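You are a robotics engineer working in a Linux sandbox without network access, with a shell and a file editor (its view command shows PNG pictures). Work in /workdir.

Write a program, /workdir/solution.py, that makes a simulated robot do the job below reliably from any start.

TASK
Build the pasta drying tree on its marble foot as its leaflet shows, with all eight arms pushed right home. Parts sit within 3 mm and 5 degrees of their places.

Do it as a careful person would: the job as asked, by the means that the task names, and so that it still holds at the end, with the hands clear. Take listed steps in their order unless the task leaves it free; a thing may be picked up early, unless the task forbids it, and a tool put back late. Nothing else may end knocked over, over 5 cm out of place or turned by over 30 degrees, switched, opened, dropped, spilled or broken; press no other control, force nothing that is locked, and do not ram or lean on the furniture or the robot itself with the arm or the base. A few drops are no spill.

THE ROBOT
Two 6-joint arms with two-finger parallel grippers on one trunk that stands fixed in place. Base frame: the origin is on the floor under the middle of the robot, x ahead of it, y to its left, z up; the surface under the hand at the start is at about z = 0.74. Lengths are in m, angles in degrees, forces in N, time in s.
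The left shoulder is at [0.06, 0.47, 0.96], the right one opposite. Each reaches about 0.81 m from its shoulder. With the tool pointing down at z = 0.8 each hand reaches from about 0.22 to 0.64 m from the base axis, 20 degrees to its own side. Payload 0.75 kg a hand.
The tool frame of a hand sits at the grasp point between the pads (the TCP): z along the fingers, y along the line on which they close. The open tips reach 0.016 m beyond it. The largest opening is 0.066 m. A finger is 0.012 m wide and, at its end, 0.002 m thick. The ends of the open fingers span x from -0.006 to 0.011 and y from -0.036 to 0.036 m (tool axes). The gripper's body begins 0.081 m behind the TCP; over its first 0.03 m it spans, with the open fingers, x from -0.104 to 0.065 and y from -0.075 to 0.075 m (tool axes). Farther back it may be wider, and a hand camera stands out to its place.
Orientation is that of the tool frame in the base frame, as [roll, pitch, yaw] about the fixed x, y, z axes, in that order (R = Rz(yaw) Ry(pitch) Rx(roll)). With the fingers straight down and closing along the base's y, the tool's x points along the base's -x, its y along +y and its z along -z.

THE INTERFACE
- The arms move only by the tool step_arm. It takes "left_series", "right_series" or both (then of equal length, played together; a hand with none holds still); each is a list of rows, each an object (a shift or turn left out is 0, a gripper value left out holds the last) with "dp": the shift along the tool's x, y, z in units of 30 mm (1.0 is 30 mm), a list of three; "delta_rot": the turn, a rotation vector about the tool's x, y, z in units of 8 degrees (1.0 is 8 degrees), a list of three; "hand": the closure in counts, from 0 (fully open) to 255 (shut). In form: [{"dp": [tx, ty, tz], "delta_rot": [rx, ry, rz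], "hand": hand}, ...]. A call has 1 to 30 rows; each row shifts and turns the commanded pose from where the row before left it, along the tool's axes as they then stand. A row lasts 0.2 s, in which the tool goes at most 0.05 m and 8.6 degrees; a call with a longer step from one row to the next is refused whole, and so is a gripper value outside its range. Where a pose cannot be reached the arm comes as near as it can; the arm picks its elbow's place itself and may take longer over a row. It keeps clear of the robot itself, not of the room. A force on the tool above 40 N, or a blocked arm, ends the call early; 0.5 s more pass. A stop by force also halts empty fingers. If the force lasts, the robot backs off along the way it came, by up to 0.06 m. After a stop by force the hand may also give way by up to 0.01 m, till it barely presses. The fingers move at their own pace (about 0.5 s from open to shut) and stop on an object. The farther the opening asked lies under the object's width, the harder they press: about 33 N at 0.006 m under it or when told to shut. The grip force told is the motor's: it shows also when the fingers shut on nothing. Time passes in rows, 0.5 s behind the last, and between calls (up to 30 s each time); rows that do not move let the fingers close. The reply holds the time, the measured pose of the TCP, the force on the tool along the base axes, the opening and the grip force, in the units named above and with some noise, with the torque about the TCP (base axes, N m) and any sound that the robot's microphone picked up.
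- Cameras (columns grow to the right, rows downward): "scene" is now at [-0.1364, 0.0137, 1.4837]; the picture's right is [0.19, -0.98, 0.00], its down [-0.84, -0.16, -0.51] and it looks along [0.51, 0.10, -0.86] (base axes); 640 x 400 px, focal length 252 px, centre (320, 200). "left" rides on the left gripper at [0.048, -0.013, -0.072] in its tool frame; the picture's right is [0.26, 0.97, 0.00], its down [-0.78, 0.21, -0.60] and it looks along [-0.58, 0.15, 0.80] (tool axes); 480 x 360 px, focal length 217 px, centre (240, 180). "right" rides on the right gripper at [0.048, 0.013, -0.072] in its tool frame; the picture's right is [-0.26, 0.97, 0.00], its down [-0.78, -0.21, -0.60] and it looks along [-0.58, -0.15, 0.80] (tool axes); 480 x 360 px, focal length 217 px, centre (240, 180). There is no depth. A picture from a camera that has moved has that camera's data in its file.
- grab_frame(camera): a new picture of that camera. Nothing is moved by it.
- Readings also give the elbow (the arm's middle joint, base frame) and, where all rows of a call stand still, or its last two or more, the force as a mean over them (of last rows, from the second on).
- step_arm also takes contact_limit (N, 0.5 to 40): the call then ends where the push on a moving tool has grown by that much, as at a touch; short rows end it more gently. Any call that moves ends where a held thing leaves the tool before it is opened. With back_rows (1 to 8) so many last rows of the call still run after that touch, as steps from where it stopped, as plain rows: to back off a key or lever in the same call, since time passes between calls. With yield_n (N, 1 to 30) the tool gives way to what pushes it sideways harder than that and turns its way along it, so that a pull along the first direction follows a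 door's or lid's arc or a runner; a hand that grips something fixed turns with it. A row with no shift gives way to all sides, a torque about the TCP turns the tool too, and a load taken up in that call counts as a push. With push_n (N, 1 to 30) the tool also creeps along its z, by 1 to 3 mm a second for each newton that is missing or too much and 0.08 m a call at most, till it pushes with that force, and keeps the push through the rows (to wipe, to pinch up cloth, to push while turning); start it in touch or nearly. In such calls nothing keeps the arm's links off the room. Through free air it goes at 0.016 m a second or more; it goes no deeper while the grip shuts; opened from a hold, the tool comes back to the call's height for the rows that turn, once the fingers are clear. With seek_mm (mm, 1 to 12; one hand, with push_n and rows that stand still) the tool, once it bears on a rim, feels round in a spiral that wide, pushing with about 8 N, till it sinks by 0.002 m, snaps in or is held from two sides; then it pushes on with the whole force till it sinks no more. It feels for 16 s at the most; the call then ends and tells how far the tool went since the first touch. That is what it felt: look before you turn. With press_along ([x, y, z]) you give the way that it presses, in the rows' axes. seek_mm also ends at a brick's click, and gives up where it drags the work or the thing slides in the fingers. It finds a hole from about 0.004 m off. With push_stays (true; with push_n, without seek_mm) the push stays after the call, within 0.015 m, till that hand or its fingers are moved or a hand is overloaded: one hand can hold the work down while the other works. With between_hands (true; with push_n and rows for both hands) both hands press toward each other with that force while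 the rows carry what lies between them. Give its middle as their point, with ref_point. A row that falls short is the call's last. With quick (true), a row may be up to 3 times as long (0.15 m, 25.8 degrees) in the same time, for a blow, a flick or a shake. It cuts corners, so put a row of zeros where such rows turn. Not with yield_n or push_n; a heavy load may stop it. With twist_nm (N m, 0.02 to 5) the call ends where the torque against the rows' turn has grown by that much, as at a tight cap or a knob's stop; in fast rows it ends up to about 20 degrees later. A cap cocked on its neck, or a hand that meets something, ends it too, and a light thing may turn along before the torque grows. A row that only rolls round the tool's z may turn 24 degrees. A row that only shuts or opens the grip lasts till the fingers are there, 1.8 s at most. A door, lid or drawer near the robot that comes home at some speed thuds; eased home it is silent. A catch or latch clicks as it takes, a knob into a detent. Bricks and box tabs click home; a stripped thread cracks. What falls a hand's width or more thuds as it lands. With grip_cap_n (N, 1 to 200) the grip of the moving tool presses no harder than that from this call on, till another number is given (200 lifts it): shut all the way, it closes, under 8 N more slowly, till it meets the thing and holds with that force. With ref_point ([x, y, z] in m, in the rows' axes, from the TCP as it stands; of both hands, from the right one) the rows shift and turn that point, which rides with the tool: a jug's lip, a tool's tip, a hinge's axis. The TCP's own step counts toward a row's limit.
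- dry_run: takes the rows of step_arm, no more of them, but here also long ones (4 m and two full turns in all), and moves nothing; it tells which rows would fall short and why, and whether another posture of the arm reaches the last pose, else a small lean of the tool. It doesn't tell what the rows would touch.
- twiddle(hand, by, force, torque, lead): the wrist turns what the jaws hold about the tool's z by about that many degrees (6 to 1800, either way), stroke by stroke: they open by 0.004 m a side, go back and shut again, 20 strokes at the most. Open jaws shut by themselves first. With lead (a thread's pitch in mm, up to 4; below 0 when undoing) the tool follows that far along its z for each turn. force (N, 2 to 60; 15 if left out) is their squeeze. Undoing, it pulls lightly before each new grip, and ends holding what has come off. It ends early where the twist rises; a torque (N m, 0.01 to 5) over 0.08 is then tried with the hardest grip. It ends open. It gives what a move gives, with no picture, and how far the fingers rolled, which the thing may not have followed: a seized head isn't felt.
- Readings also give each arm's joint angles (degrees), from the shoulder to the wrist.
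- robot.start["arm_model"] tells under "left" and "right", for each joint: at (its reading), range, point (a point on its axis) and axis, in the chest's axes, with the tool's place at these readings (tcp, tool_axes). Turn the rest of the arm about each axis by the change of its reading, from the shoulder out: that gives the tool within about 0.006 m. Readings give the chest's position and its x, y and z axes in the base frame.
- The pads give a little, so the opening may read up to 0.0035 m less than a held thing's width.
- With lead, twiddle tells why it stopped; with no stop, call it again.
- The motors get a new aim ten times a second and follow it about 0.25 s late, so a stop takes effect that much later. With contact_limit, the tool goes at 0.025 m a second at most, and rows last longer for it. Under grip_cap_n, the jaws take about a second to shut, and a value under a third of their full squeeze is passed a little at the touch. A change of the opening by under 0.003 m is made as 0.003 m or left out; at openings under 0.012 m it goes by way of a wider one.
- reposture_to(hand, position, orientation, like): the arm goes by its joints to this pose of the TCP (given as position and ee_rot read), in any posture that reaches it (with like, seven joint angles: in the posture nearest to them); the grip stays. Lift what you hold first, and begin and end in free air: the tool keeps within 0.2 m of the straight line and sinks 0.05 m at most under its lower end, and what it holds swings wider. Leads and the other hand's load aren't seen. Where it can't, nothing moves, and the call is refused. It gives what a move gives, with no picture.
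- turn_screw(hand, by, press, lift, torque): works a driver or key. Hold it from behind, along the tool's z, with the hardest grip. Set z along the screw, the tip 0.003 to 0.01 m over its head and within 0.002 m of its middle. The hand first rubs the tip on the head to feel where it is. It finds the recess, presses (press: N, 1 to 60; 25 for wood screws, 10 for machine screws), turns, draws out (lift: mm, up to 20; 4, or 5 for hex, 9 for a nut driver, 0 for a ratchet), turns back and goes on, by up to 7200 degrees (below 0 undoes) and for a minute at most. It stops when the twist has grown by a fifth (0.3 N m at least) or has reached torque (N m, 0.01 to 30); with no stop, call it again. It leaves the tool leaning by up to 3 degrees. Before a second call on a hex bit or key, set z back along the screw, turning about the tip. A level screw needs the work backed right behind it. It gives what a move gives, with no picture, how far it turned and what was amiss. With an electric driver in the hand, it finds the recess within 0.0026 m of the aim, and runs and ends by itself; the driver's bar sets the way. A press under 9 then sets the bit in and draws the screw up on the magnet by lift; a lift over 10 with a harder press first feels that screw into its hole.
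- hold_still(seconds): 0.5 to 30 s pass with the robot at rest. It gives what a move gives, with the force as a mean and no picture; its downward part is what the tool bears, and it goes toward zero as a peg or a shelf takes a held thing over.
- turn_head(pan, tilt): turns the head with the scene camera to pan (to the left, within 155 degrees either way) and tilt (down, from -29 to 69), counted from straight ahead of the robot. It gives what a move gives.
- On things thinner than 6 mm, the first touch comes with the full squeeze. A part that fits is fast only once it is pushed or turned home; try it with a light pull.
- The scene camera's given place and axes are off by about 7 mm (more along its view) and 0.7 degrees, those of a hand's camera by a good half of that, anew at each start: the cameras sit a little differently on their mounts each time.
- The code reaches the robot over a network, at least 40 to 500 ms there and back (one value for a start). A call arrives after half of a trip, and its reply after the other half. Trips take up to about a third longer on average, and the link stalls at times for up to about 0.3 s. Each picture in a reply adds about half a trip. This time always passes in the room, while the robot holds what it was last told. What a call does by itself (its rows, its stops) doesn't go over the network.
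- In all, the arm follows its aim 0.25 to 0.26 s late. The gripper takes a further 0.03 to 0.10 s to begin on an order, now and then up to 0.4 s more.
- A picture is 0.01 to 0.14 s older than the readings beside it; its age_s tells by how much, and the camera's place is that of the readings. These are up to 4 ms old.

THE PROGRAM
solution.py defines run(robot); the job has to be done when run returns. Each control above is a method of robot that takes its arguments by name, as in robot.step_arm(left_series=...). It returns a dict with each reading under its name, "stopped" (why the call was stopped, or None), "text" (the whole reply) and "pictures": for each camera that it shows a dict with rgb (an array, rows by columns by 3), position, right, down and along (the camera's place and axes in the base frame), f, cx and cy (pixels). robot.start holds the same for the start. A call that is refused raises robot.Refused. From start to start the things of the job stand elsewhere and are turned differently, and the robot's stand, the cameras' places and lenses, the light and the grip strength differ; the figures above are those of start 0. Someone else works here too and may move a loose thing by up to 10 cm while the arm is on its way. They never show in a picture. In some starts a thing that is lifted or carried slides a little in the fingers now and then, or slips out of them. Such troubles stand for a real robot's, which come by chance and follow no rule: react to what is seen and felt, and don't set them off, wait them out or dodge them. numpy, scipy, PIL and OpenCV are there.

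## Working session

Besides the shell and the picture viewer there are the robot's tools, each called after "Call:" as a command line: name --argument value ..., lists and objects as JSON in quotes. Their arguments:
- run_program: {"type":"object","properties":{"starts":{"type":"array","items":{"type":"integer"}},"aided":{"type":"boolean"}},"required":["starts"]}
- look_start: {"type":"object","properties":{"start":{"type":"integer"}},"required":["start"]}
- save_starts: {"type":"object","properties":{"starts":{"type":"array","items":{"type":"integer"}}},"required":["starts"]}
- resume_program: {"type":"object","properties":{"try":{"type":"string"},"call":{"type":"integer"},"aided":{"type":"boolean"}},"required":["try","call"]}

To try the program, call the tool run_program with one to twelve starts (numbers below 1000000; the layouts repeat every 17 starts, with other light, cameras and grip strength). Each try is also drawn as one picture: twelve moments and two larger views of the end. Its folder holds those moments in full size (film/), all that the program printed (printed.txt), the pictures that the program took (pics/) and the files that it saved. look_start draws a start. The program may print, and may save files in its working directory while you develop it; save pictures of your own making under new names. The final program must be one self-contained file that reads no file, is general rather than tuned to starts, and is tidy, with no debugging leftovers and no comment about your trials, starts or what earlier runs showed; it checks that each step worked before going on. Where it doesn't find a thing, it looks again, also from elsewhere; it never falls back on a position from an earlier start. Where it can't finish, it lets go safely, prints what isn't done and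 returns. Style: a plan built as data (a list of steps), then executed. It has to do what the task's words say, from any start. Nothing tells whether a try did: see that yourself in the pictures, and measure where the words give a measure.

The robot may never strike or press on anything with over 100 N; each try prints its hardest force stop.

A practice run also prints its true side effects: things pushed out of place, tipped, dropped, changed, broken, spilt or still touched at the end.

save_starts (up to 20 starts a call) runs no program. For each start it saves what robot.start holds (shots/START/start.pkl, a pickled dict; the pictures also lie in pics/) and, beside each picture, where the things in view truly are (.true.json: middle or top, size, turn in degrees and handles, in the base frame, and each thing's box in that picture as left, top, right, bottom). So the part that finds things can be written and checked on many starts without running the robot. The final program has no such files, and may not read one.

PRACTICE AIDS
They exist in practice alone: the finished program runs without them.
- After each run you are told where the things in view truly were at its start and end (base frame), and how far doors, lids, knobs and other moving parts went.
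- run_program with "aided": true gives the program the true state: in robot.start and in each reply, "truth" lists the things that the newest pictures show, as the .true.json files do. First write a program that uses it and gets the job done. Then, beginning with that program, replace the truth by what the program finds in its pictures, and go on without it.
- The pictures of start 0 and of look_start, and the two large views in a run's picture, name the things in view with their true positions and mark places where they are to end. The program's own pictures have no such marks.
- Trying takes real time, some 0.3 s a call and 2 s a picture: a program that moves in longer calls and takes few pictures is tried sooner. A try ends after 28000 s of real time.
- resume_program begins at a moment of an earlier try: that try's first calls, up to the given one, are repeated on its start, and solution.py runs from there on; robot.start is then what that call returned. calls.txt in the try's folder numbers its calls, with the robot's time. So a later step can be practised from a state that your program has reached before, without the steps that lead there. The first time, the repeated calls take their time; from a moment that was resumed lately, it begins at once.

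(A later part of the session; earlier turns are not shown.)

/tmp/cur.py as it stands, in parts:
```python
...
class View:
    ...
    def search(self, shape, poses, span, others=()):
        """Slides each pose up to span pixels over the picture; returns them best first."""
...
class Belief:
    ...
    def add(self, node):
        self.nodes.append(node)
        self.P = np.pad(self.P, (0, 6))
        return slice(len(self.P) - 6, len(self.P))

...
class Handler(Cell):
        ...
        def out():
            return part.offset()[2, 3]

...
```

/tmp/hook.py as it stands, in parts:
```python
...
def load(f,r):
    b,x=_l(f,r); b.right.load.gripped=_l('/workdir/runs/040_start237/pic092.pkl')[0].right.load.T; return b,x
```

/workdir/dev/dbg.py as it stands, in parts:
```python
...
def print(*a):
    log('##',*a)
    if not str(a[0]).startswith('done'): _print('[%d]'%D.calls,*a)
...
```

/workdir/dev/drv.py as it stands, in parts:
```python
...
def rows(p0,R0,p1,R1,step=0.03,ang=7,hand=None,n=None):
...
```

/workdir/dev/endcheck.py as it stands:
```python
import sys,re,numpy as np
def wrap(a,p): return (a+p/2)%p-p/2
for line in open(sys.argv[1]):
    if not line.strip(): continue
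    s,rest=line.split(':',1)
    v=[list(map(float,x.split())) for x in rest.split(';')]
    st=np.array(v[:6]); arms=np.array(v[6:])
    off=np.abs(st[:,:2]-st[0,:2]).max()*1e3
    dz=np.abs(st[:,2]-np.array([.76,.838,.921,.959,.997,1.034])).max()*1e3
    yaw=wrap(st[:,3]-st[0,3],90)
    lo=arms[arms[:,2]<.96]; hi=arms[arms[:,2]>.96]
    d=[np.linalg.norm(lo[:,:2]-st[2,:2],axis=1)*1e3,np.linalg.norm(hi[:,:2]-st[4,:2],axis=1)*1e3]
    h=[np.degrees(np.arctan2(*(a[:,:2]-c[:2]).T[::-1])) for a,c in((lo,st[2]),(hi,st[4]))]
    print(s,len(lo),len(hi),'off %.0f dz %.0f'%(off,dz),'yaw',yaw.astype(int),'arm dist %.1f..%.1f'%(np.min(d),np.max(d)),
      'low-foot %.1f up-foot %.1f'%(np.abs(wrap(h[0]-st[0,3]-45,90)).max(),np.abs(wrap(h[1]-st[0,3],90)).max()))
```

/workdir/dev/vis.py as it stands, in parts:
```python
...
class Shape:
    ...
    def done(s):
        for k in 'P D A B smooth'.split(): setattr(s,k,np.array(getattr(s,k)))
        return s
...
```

```bash
cd /workdir && cat > /tmp/end055.txt <<'EOF'
1014: .419 -.015 .76 45; .419 -.015 .838 -45; .42 -.015 .921 136; .42 -.015 .959 136; .42 -.015 .997 -45; .42 -.015 1.034 -45; .501 -.012 .919; .417 .066 .919; .338 -.018 .919; .422 -.097 .919; .479 -.071 .995; .478 .042 .995; .364 .043 .995; .363 -.072 .995
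1015: .389 -.031 .76 42; .389 -.031 .838 42; .389 -.032 .921 -48; .389 -.032 .959 -48; .389 -.032 .997 -138; .389 -.032 1.034 132; .47 -.034 .919; .391 .05 .919; .307 -.029 .919; .386 -.113 .919; .443 -.093 .995; .45 .022 .995; .335 .029 .995; .327 -.085 .995
1016: .444 .049 .76 147; .444 .049 .838 56; .444 .049 .921 -124; .444 .049 .959 -124; .444 .049 .997 146; .445 .049 1.034 146; .523 .066 .919; .427 .129 .919; .364 .032 .919; .461 -.031 .919; .512 .004 .995; .491 .116 .995; .376 .093 .995; .398 -.018 .995
1017: .504 .074 .76 57; .504 .074 .838 57; .504 .073 .921 -33; .505 .073 .959 -124; .505 .073 .997 -34; .505 .073 1.034 -124; .586 .092 .919; .486 .153 .919; .425 .055 .919; .523 -.006 .919; .571 .026 .995; .552 .14 .995; .438 .12 .995; .459 .006 .995
1018: .425 -.009 .76 -45; .425 -.009 .838 135; .425 -.009 .921 -135; .425 -.009 .959 -136; .425 -.009 .997 -46; .425 -.009 1.034 -46; .506 -.008 .919; .423 .072 .919; .343 -.011 .919; .426 -.091 .919; .481 -.069 .995; .482 .048 .995; .369 .049 .995; .367 -.066 .995
1019: .435 .027 .76 -130; .435 .027 .838 -131; .435 .027 .921 139; .435 .027 .959 139; .435 .027 .997 138; .435 .027 1.034 49; .516 .035 .919; .428 .108 .919; .354 .019 .919; .443 -.054 .919; .497 -.027 .995; .49 .087 .995; .376 .082 .995; .382 -.034 .995
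1020: .435 .024 .76 54; .435 .024 .838 53; .435 .024 .921 -128; .435 .024 .959 -129; .435 .024 .997 140; .435 .024 1.034 140; .516 .036 .919; .423 .104 .919; .355 .011 .919; .448 -.057 .919; .499 -.028 .995; .488 .086 .995; .374 .077 .995; .382 -.038 .995
1021: .422 -.006 .76 -43; .422 -.006 .838 138; .422 -.006 .921 138; .422 -.006 .959 -42; .422 -.006 .997 49; .422 -.006 1.034 49; .503 0 .919; .416 .075 .919; .341 -.013 .919; .428 -.088 .919; .482 -.061 .995; .474 .056 .995; .361 .048 .995; .369 -.067 .995
1022: .439 .088 .76 -25; .439 .088 .838 65; .439 .089 .921 64; .439 .089 .959 -26; .439 .089 .997 154; .439 .089 1.034 -26; .515 .117 .919; .41 .165 .919; .363 .06 .919; .468 .012 .919; .513 .055 .995; .476 .161 .995; .366 .125 .995; .403 .016 .995
1023: .356 .03 .76 -45; .356 .03 .838 44; .356 .03 .921 134; .356 .03 .959 45; .356 .03 .997 -134; .356 .03 1.034 45; .438 .031 .919; .355 .112 .919; .275 .029 .919; .357 -.051 .919; .414 -.027 .995; .414 .087 .995; .299 .088 .995; .299 -.027 .995
1024: .427 -.002 .76 -43; .427 -.002 .838 47; .427 -.002 .921 -42; .427 -.002 .959 138; .427 -.003 .997 -43; .428 -.003 1.034 48; .508 .004 .919; .421 .079 .919; .346 -.009 .919; .434 -.084 .919; .486 -.058 .995; .484 .056 .995; .369 .054 .995; .372 -.062 .995
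1025: .366 .037 .76 -45; .366 .037 .838 134; .366 .037 .921 -135; .366 .037 .959 -135; .366 .037 .997 45; .366 .037 1.034 44; .448 .038 .919; .365 .118 .919; .285 .035 .919; .368 -.045 .919; .422 -.022 .995; .425 .093 .995; .311 .096 .995; .308 -.02 .995
EOF
python dev/endcheck.py /tmp/end055.txt; md5sum solution.py
```

```text
1014 4 4 off 1 dz 0 yaw [0 0 1 1 0 0] arm dist 80.6..82.1 low-foot 2.1 up-foot 1.5
1015 4 4 off 1 dz 0 yaw [0 0 0 0 0 0] arm dist 81.0..82.1 low-foot 1.6 up-foot 1.5
1016 4 4 off 1 dz 0 yaw [ 0 -1 -1 -1 -1 -1] arm dist 80.8..81.8 low-foot 0.1 up-foot 2.0
1017 4 4 off 1 dz 0 yaw [ 0  0  0 -1 -1 -1] arm dist 81.0..84.2 low-foot 1.5 up-foot 2.5
1018 4 4 off 0 dz 0 yaw [ 0  0  0 -1 -1 -1] arm dist 80.6..82.1 low-foot 1.4 up-foot 2.0
1019 4 4 off 0 dz 0 yaw [ 0 -1 -1 -1 -2 -1] arm dist 80.7..82.2 low-foot 0.6 up-foot 3.0
1020 4 4 off 0 dz 0 yaw [ 0 -1 -2 -3 -4 -4] arm dist 80.8..82.5 low-foot 0.6 up-foot 5.0
1021 4 4 off 0 dz 0 yaw [0 1 1 1 2 2] arm dist 80.8..82.2 low-foot 2.9 up-foot 3.0
1022 4 4 off 1 dz 0 yaw [ 0  0 -1 -1 -1 -1] arm dist 81.0..82.3 low-foot 0.9 up-foot 2.2
1023 4 4 off 0 dz 0 yaw [ 0 -1 -1  0  1  0] arm dist 80.6..82.0 low-foot 0.7 up-foot 0.5
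1024 4 4 off 1 dz 0 yaw [0 0 1 1 0 1] arm dist 80.7..82.3 low-foot 2.9 up-foot 1.5
1025 4 4 off 0 dz 0 yaw [ 0 -1  0  0  0 -1] arm dist 80.7..82.0 low-foot 1.4 up-foot 2.0
4769b1f7dde427091b680aa0560dcab4  solution.py
```

View /workdir/runs/055_start1025/film.png

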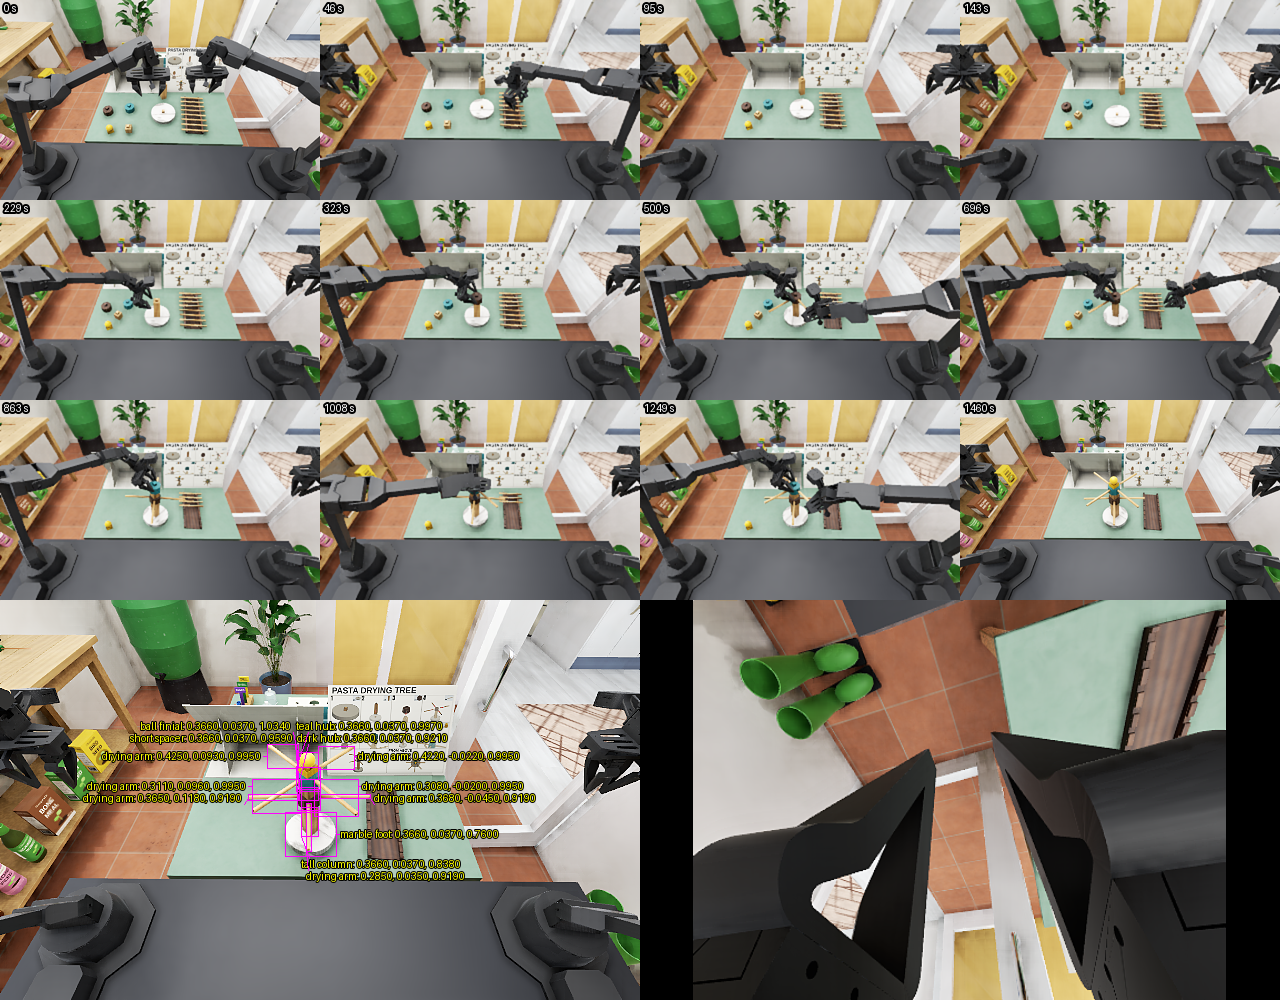

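```bash
cd /workdir && cat dev/dbg.py; ls dev tools
```

```text
# development hooks, appended to the program for experiments
import json, pickle, os, sys, time, traceback
np.set_printoptions(precision=1, suppress=True, linewidth=200)
NAMES={'marble foot':'foot','tall column':'column','dark hub':'dark hub','short spacer':'spacer','teal hub':'teal hub','ball finial':'finial'}
def mmdeg(x): return np.r_[x[:3]/MM,x[3:]/DEG]
class D:
    calls=0; t=0; n=0; reply={}; truth=[]; view=None; cell=None; out=None; resume=None; stop_after=None; fits=[]
def log(*a):
    if D.out is None: D.out=open('log.txt','w')
    _print('[%d %.0fs]'%(D.calls,D.t),*a,file=D.out,flush=True)
_print=print
def print(*a):
    log('##',*a)
    if not str(a[0]).startswith('done'): _print('[%d]'%D.calls,*a)
class Proxy:
    def __init__(s,r): s.r=r; s.start=r.start; s.Refused=r.Refused
    def __getattr__(s,name):
        f=getattr(s.r,name)
        def call(**k):
            try: r=f(**k)
            except s.Refused as e: D.calls+=1; log('REFUSED',name,e); raise
            D.calls+=1; D.t=r.get('t',D.t); D.reply=r
            if name=='grab_frame' and 'truth' in r: D.truth=r['truth']; json.dump(D.truth,open('truth%03d.json'%(D.n+1),'w'))
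            x=[l[:200] for l in r['text'].split('\n') if not l.startswith(('left_','right_','left joints','right joints','chest','head','t:','truth')) and 'stops so far' not in l]
            if x and name!='grab_frame': log('   TEXT',name,x)
            return r
        return call
def wrap_method(cls,name,after=None,before=None):
    f=getattr(cls,name)
    def g(s,*a,**k):
        m=before(s,*a,**k) if before else None
        r=f(s,*a,**k)
        if after: after(s,r,m,*a,**k)
        return r
    setattr(cls,name,g)
def flush_view():
    v=D.view
    if v is None: return
    im=cv2.resize(v.rgb[:,:,::-1],None,fx=2,fy=2,interpolation=cv2.INTER_CUBIC)
    for px,col in v.marks:
        for p in px: cv2.circle(im,tuple(int(x) for x in np.round((p+0.5)*2-0.5)),1,col,-1)
    cv2.imwrite('fit%03d.jpg'%v.n,im if v.camera is D.cell.head else im[::-1,::-1]); D.view=None
def new_view(s,v,m,*a):
    flush_view(); D.n+=1; v.n=D.n; v.marks=[]; D.view=v; dump((s,v.rgb,v.f,v.centre,v.free,v.camera),'pic%03d.pkl'%D.n); log(' pic',v.n,a[0].side if a else 'scene')
wrap_method(Cell,'picture',new_view); wrap_method(Cell,'overview',new_view)
wrap_method(Sight,'best_fit',lambda s,r,m,*a,**k:D.fits.append(r))
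def pre_track(s,view,part,*a): D.fits=[]; return s.belief.relative(part,view.camera)[0] if part.parent else None
def post_track(s,r,m,view,part,*a):
    a=a and a[0] is not None and np.shape(a[0])==(4,4)
    if not D.fits or D.fits[0].count<5 and not r: return
    if a and not r and D.fits[0].share<0.6: return
    T=s.belief.relative(part,view.camera)[0] if part.parent else D.fits[-1].T
    if not r and a: T=D.fits[-1].T
    view.marks.append((view.edges(part.shape,T,s.blockers(view,part))[1],(0,0,255) if r else (255,0,255)))
    R=view.camera.world()[:3,:3]
    log('    ','ident' if a else 'track',part.name,'OK' if r else 'NO',' '.join('%.2f/%d'%(f.share,f.count) for f in D.fits),mmdeg(np.kron(np.eye(2),R)@gap(T,m)) if m is not None and r else carry(view.camera.world(),T[:3,3])/MM)
wrap_method(Sight,'track',post_track,pre_track); wrap_method(Sight,'identify',post_track,pre_track)
wrap_method(Sight,'reconsider',lambda s,r,m,v,p:log('     reconsider',p.name,mmdeg(gap(inverse(m)@p.T,np.eye(4)))) if not np.allclose(m,p.T) else None,lambda s,v,p:p.T)
wrap_method(Cell,'calibrate',lambda s,r,m,a:log('  calibrate',a.side,r,a.camera.T[:3,3]/MM))
def F(arm): return np.array(D.reply.get(arm.side+'_ft_force',[0,0,0]))
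wrap_method(Arm,'settle',lambda s,r,m,T,tip=np.eye(4),within=0:log('   settle',s.side,D.calls-m,mmdeg(gap(s.pose@tip,T))),lambda s,*a,**k:D.calls)
def post_push(s,r,m,poses,tip):
    q=s.joints_for(poses[-1]@inverse(tip)); p=s.load
    log('   push' if len(poses)<3 else '   rock',s.side,mmdeg(gap(s.pose@tip,poses[-1])),'F',F(s),'other',(s.cell.other(s).pose[:3,3]-m)/MM,'dq10',np.round(10*(s.linkage.read-q)).astype(int),s.way.astype(int),'off',p.offset()[:3,3]/MM if p.host else '')
wrap_method(Arm,'push',post_push,lambda s,*a:s.cell.other(s).pose[:3,3])
wrap_method(Handler,'grasp',lambda s,r,m,arm,part,g,*a,**k:log('  GRASPED',arm.side,part.name,a,'w %.1f'%(arm.width/MM),'tilt %.0f'%(180-slope_of(arm.pose)),mmdeg(gap(part.T,inverse(g))),'q',arm.linkage.read.round(0)))
wrap_method(Handler,'press',lambda s,r,m,arm,*a:log('  PRESSED',arm.load.name,mmdeg(gap(arm.load.offset(),np.eye(4)))))
def truths():
    T={NAMES.get(t['name'],t['name']):t for t in D.truth}; out=[]
    for n in NAMES.values():
        if n in T and (n=='foot' or T[n]['centre'][2]>0.82): out.append('%s %s y%.0f t%.0f'%(n,[round(x*1000) for x in T[n]['centre']],T[n]['yaw'],T[n]['tilt']))
    for t in D.truth:
        if t['name']=='drying arm' and t['centre'][2]>0.88:
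            h=T.get('dark hub' if t['centre'][2]<0.96 else 'teal hub')
            if h: out.append('d%.0f'%(103-1000*np.hypot(*(np.array(h['centre'])-t['centre'])[:2])))
    return ' | '.join(out)
wrap_method(Handler,'proud',lambda s,r,m,arm,part:log('  PROUD',part.name,'%.1f'%(r/MM),mmdeg(gap(part.offset(),np.eye(4))),truths()))
wrap_method(Builder,'turn',lambda s,r,m,hub,d,*a:log('  TURNED %.0f'%d,'%.1f'%wrap(heading(hub.world()[:3,0])-m),'F',F(s.left),s.foot.at/MM),lambda s,hub,d,*a:heading(hub.world()[:3,0]))
wrap_method(Cell,'confirm',lambda s,r,m,arm,part,*a:log('     truth',truths()) if part.host and D.truth else None)
wrap_method(Builder,'best_workplace',lambda s,r,m,*a:log('  workplace',r/MM,'foot',s.foot.at/MM,'table',np.array([s.table.front,*s.table.backs])/MM))
wrap_method(Handler,'set_down',None,lambda s,arm,T:log('  SET DOWN',arm.load.name,T[:3,3]/MM))
D.arms=0.4; D.way=[]; D.drop=0; D.late=10; D.armed=None; D.rng=None; D.dropped=set()
def pre_travel(s,arm,T):
    p=arm.load
    if D.rng is None: D.rng=np.random.default_rng(int(abs(s.robot.start['left_position'][0])*1e6))
    if D.drop and p and not p.host and p is not s.foot and p.name not in D.dropped:
        D.dropped.add(p.name)
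        if D.rng.random()<D.drop*(D.arms if p.is_arm else 1): D.armed=arm
wrap_method(Cell,'travel',lambda s,r,m,arm,T:log('   settle travel',arm.side,mmdeg(gap(arm.pose,T))),pre_travel)
_play=Arm.play
def let_fall(s,rows,k):
    rows=[dict(r) for r in rows[:k+3]]; rows[k]['hand']=int(max(0,255*(1-(s.width+0.012)/0.066)))
    s.cell.take(s.robot.step_arm(**{s.side+'_series':rows+[{},{}]})); log('  DROPPED',s.load.name,k,s.load.at/MM); s.reset(s.command(s.linkage.read))
    part=s.load; s.load=None; part.lose(); s.grip(part.opening); raise Trouble(f'the {part.name} was let fall')
def play(s,rows):
    if D.armed is s and len(rows)>8:
        D.armed=None; let_fall(s,rows,int(D.rng.integers(0,min(len(rows)-3,D.late))))
    _play(s,rows)
Arm.play=play
import types
_m=sys.modules['sol']=types.ModuleType('sol')
for _n,_c in list(globals().items()):
    if isinstance(_c,type) and _c.__module__==__name__: _c.__module__='sol'; setattr(_m,_n,_c)
import gzip
class Pk(pickle.Pickler):
    def persistent_id(s,o):
        if isinstance(o,Proxy): return 'robot'
        for n,k in KINDS.items():
            if o is k: return 'kind:'+n
            if o is k.shape: return 'shape:'+n
def dump(o,f):
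    with gzip.open(f,'wb',1) as h: Pk(h).dump(o)
def load(f,robot=None):
    class U(pickle.Unpickler):
        def persistent_load(s,i): return robot if i=='robot' else KINDS[i[5:]] if i[0]=='k' else KINDS[i[6:]].shape
    return U(gzip.open(f) if open(f,'rb').read(2)==b'\x1f\x8b' else open(f,'rb')).load()
def snapshot(b,finished): dump((b,[s.words for s in finished]),'state%04d.pkl'%D.calls)
def run(robot):
    robot=Proxy(robot); t0=time.process_time()
    builder, finished, failures = Builder(robot), set(), Counter()
    if D.resume:
        builder,f=load(D.resume,robot); finished={s for k,s in enumerate(PLAN) if s.words in f or k in f}; builder.robot=robot; D.calls=int(D.resume[-8:-4])
        for a in builder.arms: a.robot=robot; a.__dict__.setdefault('gripped',a.width)
        for p in builder.parts.values(): p.kind=KINDS['arm' if p.is_arm else p.name]; p.shape=p.kind.shape; p.__dict__.setdefault('misses',0); p.__dict__.setdefault('absences',0); p.__dict__.setdefault('presses',0); p.__dict__.setdefault('origin',None); p.__dict__.setdefault('sought',False); p.__dict__.setdefault('gripped',p.T)
    D.cell=builder
    try:
        while True:
            open_steps = [step for step in PLAN if step not in finished or not holds(builder, step)]
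            if not open_steps or failures[open_steps[0]] >= TRIES or sum(failures.values())>=MAXFAIL: break
            step = open_steps[0]; snapshot(builder,finished)
            try:
                if PLAN.index(step) in D.way:
                    D.way.remove(PLAN.index(step)); away=level(D.rng.uniform(-70,70))*0.12
                    log('FORCED WAY',away/MM,builder.make_way(types.SimpleNamespace(at=builder.foot.at+away)),builder.foot.at/MM)
                step.action(builder, *step.arguments); finished.add(step); print("done:", step.words)
                if D.stop_after==PLAN.index(step): break
            except Trouble as trouble:
                failures[step] += 1; print(f"trouble ({step.words}): {trouble}")
        builder.withdraw()
        for step in open_steps[:1]: print("not done:", step.words)
    except Exception: print(traceback.format_exc()[-900:])
    flush_view(); print('calls',D.calls,'pics',D.n,'cpu %.0f'%(time.process_time()-t0))
MAXFAIL=10
dev:
__pycache__
bench_faint.py
bench_find.py
bench_load.py
bench_rim.py
bench_sag.py
bench_tip.py
bench_tumble.py
common.py
cover.py
data.py
dbg.py
dims.py
drops.py
drv.py
e1.py
e10.py
e2.py
e3.py
e4.py
e5.py
e6.py
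e7.py
e8.py
e9.py
endcheck.py
fake.py
fuzz.py
kin.py
load.py
models.py
src_024
vis.py

tools:
aim.py
before.sh
bt.py
crop.py
ed.py
exp.sh
ins.py
lg.sh
mont.py
```

```bash
cd /workdir && wc -l runs/054_start280/log.txt && grep -n -i -E "proud|done|home" runs/054_start280/log.txt | head -70
```

```text
719 runs/054_start280/log.txt
55:[20 50s] ## done: find the parts
90:[59 138s] ## done: make room for the tree
127:[96 223s] ## done: bring the foot within reach
157:[125 278s]   PROUD column 0.3 [ 0.1 -0.1  0.3 -0.1  0.3  0.1] foot [369, -51, 760] y-175 t0 | column [369, -51, 838] y-84 t0
158:[125 278s] ## done: put the column on the foot
188:[150 328s]   PROUD dark hub 0.1 [ 0.   0.   0.1 -0.4 -0.2 -0.3] foot [369, -51, 760] y-175 t0 | column [369, -51, 838] y-84 t0 | dark hub [369, -51, 921] y-174 t0
189:[150 328s] ## done: put the dark hub on the column
238:[189 409s]   PROUD arm 4 -0.3 [ 2.  -0.9 -0.3  0.8  1.9 -0.3] foot [376, -50, 760] y166 t0 | column [377, -50, 839] y-105 t1 | dark hub [377, -50, 924] y165 t1 | d22
239:[189 409s] ## done: push arm 1 of 4 home in the dark hub
288:[232 518s]   PROUD arm 3 -0.4 [ 2.1 -0.7 -0.4  0.8  1.9 -0.4] foot [377, -45, 760] y79 t0 | column [377, -44, 839] y169 t0 | dark hub [377, -44, 924] y79 t1 | d22 | d22
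289:[232 518s] ## done: push arm 2 of 4 home in the dark hub
338:[279 634s]   PROUD arm 8 -0.6 [ 1.6 -0.7 -0.6  0.9  1.6 -0.6] foot [376, -41, 760] y-9 t0 | column [376, -40, 839] y80 t0 | dark hub [376, -40, 923] y-10 t1 | d22 | d22 | d22
339:[279 634s] ## done: push arm 3 of 4 home in the dark hub
389:[331 762s]   PROUD arm 5 -0.5 [ 1.8 -0.6 -0.5  0.8  1.7 -0.3] foot [374, -35, 760] y-104 t0 | column [374, -33, 839] y-14 t1 | dark hub [374, -32, 923] y-104 t0 | d22 | d22 | d21 | d22
390:[331 762s] ## done: push arm 4 of 4 home in the dark hub
398:[338 778s] ## done: square up the tree under the dark hub
429:[368 837s]   PROUD spacer 0.4 [-0.2 -0.   0.4 -0.4 -0.  -0.5] foot [374, -35, 760] y-104 t0 | column [374, -35, 838] y-13 t0 | dark hub [374, -35, 921] y-103 t0 | spacer [374, -35, 959] y-13 t0 | d22 | d22 | d20 | d22
430:[368 837s] ## done: put the spacer on the dark hub
462:[395 890s]   PROUD teal hub 0.1 [ 0.1 -0.1  0.1 -0.1 -0.  -0.3] foot [374, -35, 760] y-104 t0 | column [374, -35, 838] y-13 t0 | dark hub [374, -35, 921] y-103 t0 | spacer [374, -35, 959] y-13 t0 | teal hub [374, -35, 997] y167 t0 | d22 | d22 | d21 | d22
463:[395 890s] ## done: put the teal hub on the spacer
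517:[436 981s]   PROUD arm 6 -0.2 [ 0.9 -1.  -0.2  0.8  1.  -0.5] foot [375, -34, 760] y-140 t0 | column [376, -34, 839] y-52 t0 | dark hub [376, -34, 922] y-144 t0 | spacer [376, -34, 960] y-56 t0 | teal hub [376, -34, 998] y122 t0 | d22 | d22 | d20 | d21 | d21
518:[436 981s] ## done: push arm 1 of 4 home in the teal hub
570:[483 1095s]   PROUD arm 7 0.3 [ 0.2 -0.9  0.3  0.6  0.5 -0.6] foot [375, -34, 760] y132 t0 | column [375, -34, 839] y-139 t0 | dark hub [375, -34, 922] y129 t0 | spacer [375, -34, 960] y-143 t0 | teal hub [376, -34, 998] y35 t0 | d22 | d21 | d21 | d22 | d22 | d21
571:[483 1095s] ## done: push arm 2 of 4 home in the teal hub
623:[533 1215s]   PROUD arm 1 0.8 [ 0.8 -1.3  0.8  1.2  0.9 -0.6] foot [374, -36, 760] y40 t0 | column [374, -36, 839] y129 t0 | dark hub [374, -36, 922] y37 t0 | spacer [374, -36, 961] y125 t0 | teal hub [374, -36, 999] y-57 t0 | d21 | d22 | d21 | d21 | d22 | d21 | d21
624:[533 1215s] ## done: push arm 3 of 4 home in the teal hub
674:[582 1335s]   PROUD arm 2 -0.3 [ 1.5 -1.  -0.3  0.9  1.5 -0.6] foot [373, -36, 760] y-49 t0 | column [373, -36, 838] y39 t0 | dark hub [373, -36, 922] y-52 t0 | spacer [373, -37, 961] y36 t1 | teal hub [373, -37, 999] y-145 t1 | d22 | d22 | d21 | d22 | d22 | d21 | d21 | d21
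675:[582 1335s] ## done: push arm 4 of 4 home in the teal hub
683:[589 1352s] ## done: square up the tree under the teal hub
715:[615 1408s]   PROUD finial -0.3 [ 0.1  0.  -0.3  0.2  0.5  0.9] foot [373, -36, 760] y-49 t0 | column [373, -36, 838] y40 t0 | dark hub [373, -36, 921] y-49 t0 | spacer [373, -37, 959] y41 t0 | teal hub [373, -37, 997] y-140 t0 | finial [373, -37, 1034] y-140 t0 | d22 | d22 | d20 | d21 | d22 | d21 | d21 | d22
716:[615 1408s] ## done: put the finial on the teal hub
```

```bash
cd /workdir && cat > dev/endstats.py <<'EOF'
import re,sys,glob,os,numpy as np
from collections import Counter
def wrap(a,p): return (a+p/2)%p-p/2
lo=int(sys.argv[1]); hi=int(sys.argv[2]) if len(sys.argv)>2 else 999
C=Counter(); Y=[]; rows=[]
for f in sorted(glob.glob('runs/*/log.txt')):
    n=int(os.path.basename(os.path.dirname(f))[:3])
    if not lo<=n<=hi: continue
    L=[l for l in open(f) if 'PROUD finial' in l]
    if not L: continue
    l=L[-1]
    d=[int(x) for x in re.findall(r'\| d(-?\d+)',l)]
    y=[int(x) for x in re.findall(r' y(-?\d+) t',l)]
    if len(y)<6 or not d: continue
    yy=wrap(np.array(y)-y[0],90)
    C[min(d)]+=1; Y.append(yy); rows.append((f,min(d),yy,d))
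print(sorted(C.items()))
Y=np.array(Y); print(len(Y)); print('mean',Y.mean(0).round(2),'sd',Y.std(0).round(2))
for k in range(1,6): print(k,sorted(Counter(Y[:,k].astype(int)).items()))
for r in rows:
    if r[1]<=20 or abs(r[2]).max()>=4: print(*r)
EOF
python dev/endstats.py 36 | sed 's/np.int64//g'
```

```text
[(19, 1), (20, 11), (21, 49), (22, 3)]
64
mean [ 0.   -0.33 -0.27 -0.91 -1.25 -1.25] sd [0.   0.56 0.96 1.28 1.55 1.52]
1 [((-1), 24), ((0), 37), ((1), 3)]
2 [((-2), 7), ((-1), 18), ((0), 25), ((1), 13), ((2), 1)]
3 [((-4), 1), ((-3), 8), ((-2), 10), ((-1), 19), ((0), 18), ((1), 7), ((2), 1)]
4 [((-5), 2), ((-4), 3), ((-3), 7), ((-2), 14), ((-1), 20), ((0), 9), ((1), 8), ((3), 1)]
5 [((-5), 1), ((-4), 3), ((-3), 9), ((-2), 13), ((-1), 20), ((0), 11), ((1), 6), ((4), 1)]
runs/037_start203/log.txt 20 [ 0. -1.  0. -1. -1. -1.] [21, 20, 22, 22, 21, 22, 22, 22]
runs/037_start207/log.txt 20 [0. 0. 1. 0. 0. 0.] [21, 20, 22, 22, 22, 22, 22, 22]
runs/037_start208/log.txt 20 [ 0.  0.  0.  0. -1. -1.] [22, 20, 21, 22, 22, 22, 22, 21]
runs/037_start211/log.txt 19 [ 0. -1. -2. -2. -2. -2.] [21, 22, 22, 22, 22, 19, 22, 22]
runs/038_start217/log.txt 20 [ 0.  0. -1. -2. -2. -1.] [21, 20, 21, 21, 21, 21, 22, 21]
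runs/038_start222/log.txt 20 [ 0.  0. -1. -1. -1. -1.] [20, 21, 22, 22, 21, 22, 21, 22]
runs/038_start227/log.txt 21 [ 0. -1. -2. -4. -5. -4.] [22, 21, 21, 21, 22, 21, 21, 22]
runs/040_start228/log.txt 20 [ 0. -1. -2. -3. -4. -4.] [22, 22, 22, 22, 21, 20, 22, 22]
runs/040_start231/log.txt 21 [0. 1. 2. 2. 3. 4.] [22, 22, 21, 21, 22, 23, 21, 21]
runs/040_start253/log.txt 20 [ 0.  0.  0. -1. -2. -2.] [20, 22, 22, 22, 21, 22, 22, 22]
runs/046_start244/log.txt 21 [ 0.  0. -1. -3. -4. -4.] [22, 21, 21, 21, 22, 22, 22, 21]
runs/046_start247/log.txt 21 [ 0. -1. -2. -3. -4. -3.] [22, 21, 22, 21, 22, 22, 22, 22]
runs/052_start262/log.txt 21 [ 0. -1. -2. -3. -5. -5.] [22, 22, 22, 21, 21, 21, 23, 23]
runs/052_start266/log.txt 20 [ 0.  0.  1.  0. -2. -2.] [20, 22, 22, 22, 22, 22, 22, 21]
runs/052_start268/log.txt 20 [ 0. -1. -1. -2. -3. -3.] [22, 21, 21, 20, 22, 22, 22, 21]
runs/052_start271/log.txt 20 [ 0. -1. -1. -1. -1. -2.] [20, 22, 22, 21, 21, 21, 22, 22]
runs/054_start280/log.txt 20 [ 0. -1.  0.  0. -1. -1.] [22, 22, 20, 21, 22, 21, 21, 22]
```

```bash
cd /workdir && python - <<'EOF'
import json
t=json.load(open('runs/054_start280/truth130.json'))
for x in t[:20]: print(x)
EOF
sed -n 338,430p runs/054_start280/log.txt | cut -c1-220
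```

```text
{'name': 'marble foot', 'centre': [0.373, -0.036, 0.76], 'size': [0.15, 0.15, 0.041], 'yaw': -49.0, 'tilt': 0, 'foot_top_z': [0.74, 0.781]}
{'name': 'tall column', 'centre': [0.373, -0.036, 0.838], 'size': [0.034, 0.034, 0.145], 'yaw': 40.0, 'tilt': 0, 'foot_top_z': [0.766, 0.911]}
{'name': 'dark hub', 'centre': [0.373, -0.036, 0.921], 'size': [0.056, 0.056, 0.051], 'yaw': -49.0, 'tilt': 0, 'foot_top_z': [0.896, 0.947]}
{'name': 'short spacer', 'centre': [0.373, -0.037, 0.959], 'size': [0.034, 0.034, 0.055], 'yaw': 41.0, 'tilt': 0, 'foot_top_z': [0.932, 0.987]}
{'name': 'teal hub', 'centre': [0.373, -0.037, 0.997], 'size': [0.056, 0.056, 0.051], 'yaw': -139.0, 'tilt': 0, 'foot_top_z': [0.972, 1.023]}
{'name': 'ball finial', 'centre': [0.509, 0.225, 0.766], 'size': [0.036, 0.036, 0.053], 'yaw': -60.0, 'tilt': 0, 'foot_top_z': [0.74, 0.793]}
{'name': 'drying arm', 'centre': [0.454, -0.04, 0.919], 'size': [0.01, 0.01, 0.15], 'yaw': 177.0, 'tilt': 92, 'foot_top_z': [0.912, 0.926]}
{'name': 'drying arm', 'centre': [0.377, 0.045, 0.919], 'size': [0.01, 0.01, 0.15], 'yaw': -93.0, 'tilt': 92, 'foot_top_z': [0.912, 0.926]}
{'name': 'drying arm', 'centre': [0.29, -0.033, 0.919], 'size': [0.01, 0.01, 0.15], 'yaw': -3.0, 'tilt': 92, 'foot_top_z': [0.912, 0.926]}
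{'name': 'drying arm', 'centre': [0.369, -0.118, 0.919], 'size': [0.01, 0.01, 0.15], 'yaw': 87.0, 'tilt': 92, 'foot_top_z': [0.912, 0.926]}
{'name': 'drying arm', 'centre': [0.425, -0.099, 0.995], 'size': [0.01, 0.01, 0.15], 'yaw': 130.0, 'tilt': 92, 'foot_top_z': [0.988, 1.002]}
{'name': 'drying arm', 'centre': [0.436, 0.015, 0.995], 'size': [0.01, 0.01, 0.15], 'yaw': -140.0, 'tilt': 92, 'foot_top_z': [0.988, 1.002]}
{'name': 'drying arm', 'centre': [0.321, 0.026, 0.995], 'size': [0.01, 0.01, 0.15], 'yaw': -50.0, 'tilt': 92, 'foot_top_z': [0.988, 1.002]}
{'name': 'drying arm', 'centre': [0.31, -0.089, 0.995], 'size': [0.01, 0.01, 0.15], 'yaw': 40.0, 'tilt': 92, 'foot_top_z': [0.988, 1.002]}
{'name': 'arm rest', 'centre': [0.439, -0.362, 0.75], 'size': [0.1, 0.27, 0.021], 'yaw': -92.0, 'tilt': 0, 'foot_top_z': [0.74, 0.761]}
{'name': 'leaflet', 'centre': [0.701, 0.16, 0.873], 'size': [0.42, 0.193, 0.265], 'yaw': 90.0, 'tilt': 0, 'foot_top_z': [0.74, 1.005]}
[279 634s]   PROUD arm 8 -0.6 [ 1.6 -0.7 -0.6  0.9  1.6 -0.6] foot [376, -41, 760] y-9 t0 | column [376, -40, 839] y80 t0 | dark hub [376, -40, 923] y-10 t1 | d22 | d22 | d22
[279 634s] ## done: push arm 3 of 4 home in the dark hub
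[283 645s]    settle travel right [-0.5  1.  -0.4 -0.1 -0.  -0.1]
[285 654s]    settle travel left [-1.1  0.2  0.7  0.1 -0.1 -0.2]
[286 654s]  pic 67 left
[286 654s]      track dark hub OK 0.97/208 [ 0.7 -0.2 -1.   0.1 -0.2 -2.5]
[286 654s]      track column OK 1.00/46 [ 0.3 -0.1 -0.1 -0.  -0.1 -0.1]
[286 654s]      truth foot [376, -41, 760] y-9 t0 | column [375, -41, 838] y80 t0 | dark hub [376, -41, 921] y-10 t0 | d21 | d21 | d21
[290 663s]    settle left 4 [ 0.1 -0.2  2.  -0.1  0.1  0.2]
[292 667s]   GRASPED left dark hub () w 55.3 tilt 40 [-0.3  0.   0.3  0.  -0.1 -0. ] q [-71.  38.  67.  43.  59. -78.]
[296 689s]   TURNED -100 -98.7 F [-1.7  2.8  0.4] [372.6 -39.2 739.5]
[297 690s]   TURNED 2 2.3 F [-6.3  6.1  0. ] [372.6 -39.2 739.5]
[298 690s]  pic 68 left
[298 690s]      track dark hub OK 0.96/171 0.96/171 [ 0.2  0.2  0.2  0.1 -0.3  2. ]
[299 699s]    settle travel right [ 1.2  2.6  0.6  0.  -0.4 -0.5]
[300 699s]  pic 69 right
[300 699s]      track arm 5 OK 0.99/151 [ 0.7 -2.1 -0.2 -0.4 -0.2 -0. ]
[301 702s]    settle right 1 [ 0.5  1.3 -0.6  0.2 -0.1 -0.2]
[302 702s]  pic 70 right
[302 702s]      track arm 5 OK 1.00/141 [-0.3 -0.8  0.2 -0.1 -0.1 -0. ]
[305 708s]    settle right 3 [ 1.1  0.2 -0.2 -0.  -0.2 -0.4]
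[307 712s]   GRASPED right arm 5 (0,) w 8.8 tilt 35 [ 1.   0.  -0.   0.  -0.   0.1] q [  -6.   30.  119.   53.   46. -133.]
[310 725s]    settle travel right [-0.1  1.3 -0.7 -0.1  0.1 -0.2]
[311 725s]  pic 71 left
[311 725s]      track dark hub OK 0.97/172 0.97/172 [ 0. -0.  0. -0. -0. -0.]
[312 725s]  pic 72 right
[312 725s]      track arm 5 OK 0.95/57 0.96/56 [ 1.2  0.8 -1.5  1.  -1.9  0.7]
[312 725s]      track foot OK 0.80/25 [-1.2 -1.3 -0.8 -0.1  0.1  0.1]
[312 725s]      track column OK 0.85/143 [ 0.2  0.5 -0.4  0.1 -0.  -0.4]
[312 725s]      track dark hub OK 0.78/37 0.78/37 [ 0.7  0.1  0.6 -0.1  0.1  0.1]
[314 732s]    settle right 2 [ 0.5  2.6  0.3 -0.1  0.   0.1]
[315 732s]  pic 73 left
[315 732s]      track arm 5 OK 0.93/46 0.96/45 [ 0.3  0.1  0.7 -0.7  1.2 -0.1]
[317 737s]    settle right 1 [ 1.3 -1.1  0.4 -0.1 -0.2 -0.3]
[318 737s]  pic 74 right
[318 737s]      track arm 5 OK 0.90/78 0.90/80 [ 0.3 -0.5 -0.5  0.1 -0.4 -0.4]
[318 737s]      track foot OK 0.86/36 [-0.2  0.1 -0.2 -0.   0.  -0. ]
[318 737s]      track column OK 0.93/105 [ 0.2 -0.5 -0.  -0.2 -0.1 -0.3]
[318 737s]      track dark hub OK 0.77/30 0.77/30 [ 0.1  0.9 -0.  -0.2 -0.1  0.2]
[322 745s]    settle right 4 [-0.2  0.   0.1  0.1 -0.1 -0.1]
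[323 747s]    push right [-1.9  0.2  0.8  0.1  0.1 -0.1] F [ -6.9 -14.7   0.1] other [ 2.2  1.3 -0.2] dq10 [ 3 -2  0  0  2  4] [-1  1 -1  1 -1 -1] off [-1.2 -1.6 20.1]
[324 752s]    rock right [ 0.2 -0.8 -0.7 -0.1 -0.  -0.2] F [ 0.7 -2.  -9. ] other [-1.9 -1.2  0.2] dq10 [ 0  1  1 -2  1  3] [ 1 -1 -1  1  1 -1] off [ 0.8  0.5 16.5]
[325 753s]    push right [ 0.2 -0.2  0.1 -0.  -0.1 -0. ] F [ -5.3 -10.9  -0.6] other [0.  0.  0.1] dq10 [ 0  0  0 -1  0  1] [-1  1 -1  1 -1 -1] off [ 0.1  0.1 10.3]
[326 756s]    push right [-1.2 -0.7 -0.3  0.   0.2 -0.2] F [ -8.3 -13.1   0.2] other [ 1.8  1.4 -0.2] dq10 [ 1 -1  0  3  2  1] [-1  1 -1  1 -1 -1] off [-0.2 -0.5 -0. ]
[327 756s]  pic 75 right
[327 756s]      track arm 5 OK 0.73/63 0.90/61 [-0.2  0.1  1.6  0.8 -1.2 -0.4]
[327 756s]      track dark hub NO 0.82/22 0.82/22 [375.1 -34.9 896. ]
[327 756s]   PRESSED arm 5 [-1.8 -0.6  0.1  0.9  1.1 -0.1]
[331 762s]  pic 76 right
[331 762s]      track dark hub OK 0.83/121 [ 0.3  0.4  0.3  0.2 -0.1  0.2]
[331 762s]      track arm 5 OK 0.90/113 [ 0.   0.9  0.2  0.3  0.1 -1. ]
[331 762s]   PROUD arm 5 -0.5 [ 1.8 -0.6 -0.5  0.8  1.7 -0.3] foot [374, -35, 760] y-104 t0 | column [374, -33, 839] y-14 t1 | dark hub [374, -32, 923] y-104 t0 | d22 | d22 | d21 | d22
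[331 762s] ## done: push arm 4 of 4 home in the dark hub
[332 768s]    settle travel right [-2.2  2.7 -1.6 -0.1  0.1  0.1]
[333 770s]   TURNED 2 2.2 F [-1.2  0.2  0.1] [372.  -38.  739.4]
[334 772s]   TURNED -0 0.0 F [ 3.  -3.5  0.4] [372.  -38.  739.4]
[338 778s]  pic 77 left
[338 778s]      track dark hub OK 0.93/203 [ 1.1 -0.7 -0.4  0.5 -0.4  3.9]
[338 778s]      track column OK 1.00/51 [-0.2  0.  -0.   0.   0.   0.1]
[338 778s]      truth foot [374, -35, 760] y-104 t0 | column [374, -35, 838] y-13 t0 | dark hub [374, -35, 921] y-102 t0 | d22 | d22 | d20 | d22
[338 778s] ## done: square up the tree under the dark hub
[338 778s]    settle travel right [-2.2  2.7 -1.4 -0.  -0.   0.1]
[338 778s]    settle travel right [-2.2  2.7 -1.4 -0.  -0.   0.1]
[339 782s]    settle travel left [-1.6  2.6  1.7 -0.1 -0.1  0.1]
[340 782s]  pic 78 left
[340 782s]      track spacer OK 0.94/156 [-0.6 -1.3  0.3  0.   0.2 -0.2]
[342 787s]    settle left 2 [-2.7  1.9  0.4  0.2 -0.   0.3]
[343 787s]  pic 79 left
[343 787s]      track spacer OK 0.93/153 [-0.5 -0.1 -0.5  0.1  0.1 -0. ]
[347 795s]    settle left 4 [-0.6  0.7 -0.7  0.1  0.   0.1]
[349 799s]   GRASPED left spacer (0,) w 33.3 tilt 25 [-0.   0.1 -0.2  0.2  0.2 -0.1] q [-27.  36.  99. -30.  51. 113.]
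[351 807s]    settle travel left [ 0.2 -0.4 -2.4  0.3  0.3  0.3]
[352 807s]  pic 80 left
[352 807s]      track spacer OK 0.91/116 0.91/116 [-0.  -0.5  0.1 -0.4 -0.7  0.3]
[352 807s]      track dark hub OK 0.87/167 [ 0.7 -0.8 -0.3 -0.   0.   0.3]
[354 812s]    settle left 2 [ 0.1 -0.3 -1.  -0.   0.   0.1]
[355 812s]  pic 81 left
[355 812s]      track spacer OK 0.91/116 0.92/116 [-0.  -0.  -0.   0.  -0.   0.1]
[355 812s]      track dark hub OK 0.91/149 [-0.1 -0.4  0.  -0.2 -0.   0. ]
[359 820s]    settle left 4 [0.3 0.4 0.5 0.2 0.1 0.2]
[360 822s]    push left [ 0.1 -0.1  3.4 -0.4 -0.4  0.1] F [  9.8 -10.7  -1.8] other [0. 0. 0.] dq10 [ 0 -7  6  0 -6  1] [ 0 -1  1 -1 -1  1] off [ 0.1 -0.1 12.4]
[361 827s]    rock left [-0.3 -0.9  2.6 -0.2 -0.5 -0.1] F [ 20.4 -24.8   5. ] other [0.1 0.  0.1] dq10 [-2 -2  0  3 -1  0] [-1 -1  1 -1 -1  1] off [-0.1 -1.  11.6]
[362 829s]    push left [-0.2  0.1 -2.8 -0.1 -0.  -0.1] F [  8.3 -11.8  11.8] other [0. 0. 0.] dq10 [ 0 -1  8 -1 -6  3] [ 1  1  1 -1 -1  1] off [-0.3  0.1  0.2]
[363 830s]    push left [ 0.1 -2.1  4.3 -0.8 -0.   0.3] F [ 12.8 -15.2  16. ] other [0. 0. 0.] dq10 [ 0 -3  0 -4 -4 -1] [ 0  1  1 -1 -1  1] off [ 0.6 -2.   0.3]
[364 830s]  pic 82 left
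[364 830s]      track spacer OK 0.94/117 0.96/114 [ 0.   0.5  0.2  1.  -0.  -0. ]
[364 830s]      track dark hub OK 0.93/138 [ 0.3 -1.1  0.7 -0.1 -0.1 -0. ]
[364 830s]   PRESSED spacer [ 0.  -0.6 -0.1  0.3  0.1  0.3]
[368 837s]  pic 83 left
[368 837s]      track dark hub OK 0.95/137 [-0.1  0.9 -1.1  0.1  0.  -0. ]
[368 837s]      track spacer OK 0.92/156 [-0.2  0.   0.5 -0.4  0.1 -0.5]
[368 837s]   PROUD spacer 0.4 [-0.2 -0.   0.4 -0.4 -0.  -0.5] foot [374, -35, 760] y-104 t0 | column [374, -35, 838] y-13 t0 | dark hub [374, -35, 921] y-103 t0 | spacer [374, -35, 959] y-13 t0 | d22 | d22 | d20 | d22
[368 837s] ## done: put the spacer on the dark hub
```

View /workdir/start0/pics/000_scene.png

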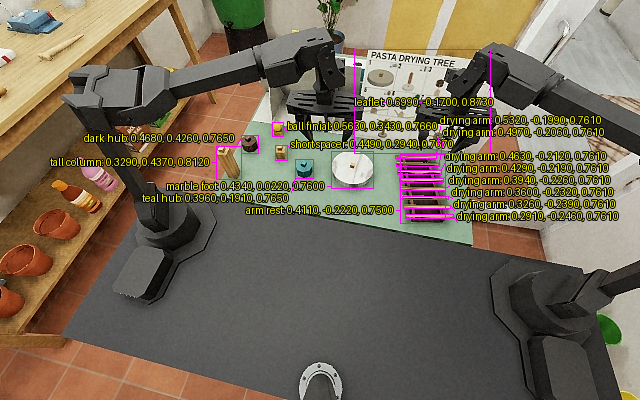

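```bash
cd /workdir && cat > dev/creep.py <<'EOF'
import re,sys,glob,os,json,numpy as np
from collections import defaultdict
def wrap(a,p=360): return (a+p/2)%p-p/2
def state(f):
    if not os.path.exists(f): return {}
    t=json.load(open(f)); T={x['name']:x for x in t}; out={}
    for x in t:
        if x['name']=='drying arm' and x['centre'][2]>0.9:
            hn='dark hub' if x['centre'][2]<0.96 else 'teal hub'
            h=T.get(hn)
            if not h or h['centre'][2]<0.9: continue
            v=np.array(x['centre'])-h['centre']; r=np.hypot(*v[:2])*1000
            if r>90 or abs(v[2]+0.002)>0.005: continue
            a=np.degrees(np.arctan2(v[1],v[0]))-h['yaw']
            out[hn,int(round(a/45))%8]=r-81.2
    return out
def series(d):
    ev=[]; cur=[]
    for l in open(d+'/log.txt'):
        m=re.search(r'  pic (\d+) (\w+)',l)
        if m: ev.append((int(m[1]),cur,l.split(']')[0])); cur=[]
        else: cur.append(l)
    return [(n,c,state(d+'/truth%03d.json'%n),w) for n,c,w in ev]
def kind(c):
    s=''.join(c); k=[]
    t=re.findall(r'TURNED (-?\d+)',s)
    if 'GRASPED left dark' in s or 'GRASPED left teal' in s: k.append('grasp')
    if t: k.append('bigturn' if max(abs(int(x)) for x in t)>15 else 'square')
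    if 'rock right' in s: k.append('rockR')
    elif 'push right' in s: k.append('pushR')
    if 'rock left' in s: k.append('rockL')
    elif 'push left' in s: k.append('pushL')
    if 'PRESSED' in s: k.append('letgo')
    if 'travel left' in s and not k: k.append('travelL')
    return '+'.join(k) or 'other'
if __name__=='__main__':
    S=defaultdict(list); first=[]; final=[]
    for f in sorted(glob.glob('runs/*/log.txt')):
        d=os.path.dirname(f); n=int(os.path.basename(d)[:3])
        if not int(sys.argv[1])<=n<=int(sys.argv[2]): continue
        ser=series(d); done=set(); last={}
        for n,c,st,w in ser:
            k=kind(c)
            for key,v in st.items():
                if key in done and key in last: S[k].append(v-last[key])
                if key not in done and 'PRESSED arm' in ''.join(c): done.add(key); first.append(v)
            last=st
        final+=[(k[0]=='teal hub',v) for k,v in last.items()]
    for k,v in sorted(S.items()):
        v=np.array(v); print('%-24s n %5d mean %.3f sd %.2f  >1.2: %.3f  sum %.0f'%(k,len(v),v.mean(),v.std(),(v>1.2).mean(),v.sum()))
    print('first',np.mean(first).round(2),np.std(first).round(2),np.percentile(first,[50,90,99,100]).round(1))
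    final=np.array(final)
    for u in (0,1): v=final[final[:,0]==u,1]; print('final',u,len(v),v.mean().round(2),v.std().round(2),np.percentile(v,[50,90,99,100]).round(1))
EOF
python dev/creep.py 37 54
```

```text
grasp                    n   276 mean 0.000 sd 0.00  >1.2: 0.000  sum 0
grasp+bigturn            n  1920 mean 0.035 sd 0.60  >1.2: 0.019  sum 68
letgo                    n  2974 mean -0.007 sd 0.58  >1.2: 0.010  sum -21
other                    n 16149 mean 0.001 sd 0.28  >1.2: 0.002  sum 10
pushL                    n   836 mean -0.006 sd 0.57  >1.2: 0.022  sum -5
pushR                    n  1389 mean -0.000 sd 0.58  >1.2: 0.011  sum -1
rockL                    n   292 mean -0.011 sd 0.58  >1.2: 0.021  sum -3
rockR                    n   757 mean 0.014 sd 0.60  >1.2: 0.013  sum 10
square                   n   804 mean 0.034 sd 0.59  >1.2: 0.020  sum 28
travelL                  n  5206 mean 0.015 sd 0.33  >1.2: 0.006  sum 76
first -0.04 0.41 [0.  0.5 0.9 1.2]
final 0 295 0.37 0.54 [0.3 1.  2.  2.3]
final 1 275 0.12 0.52 [0.1 0.8 1.5 3. ]
```

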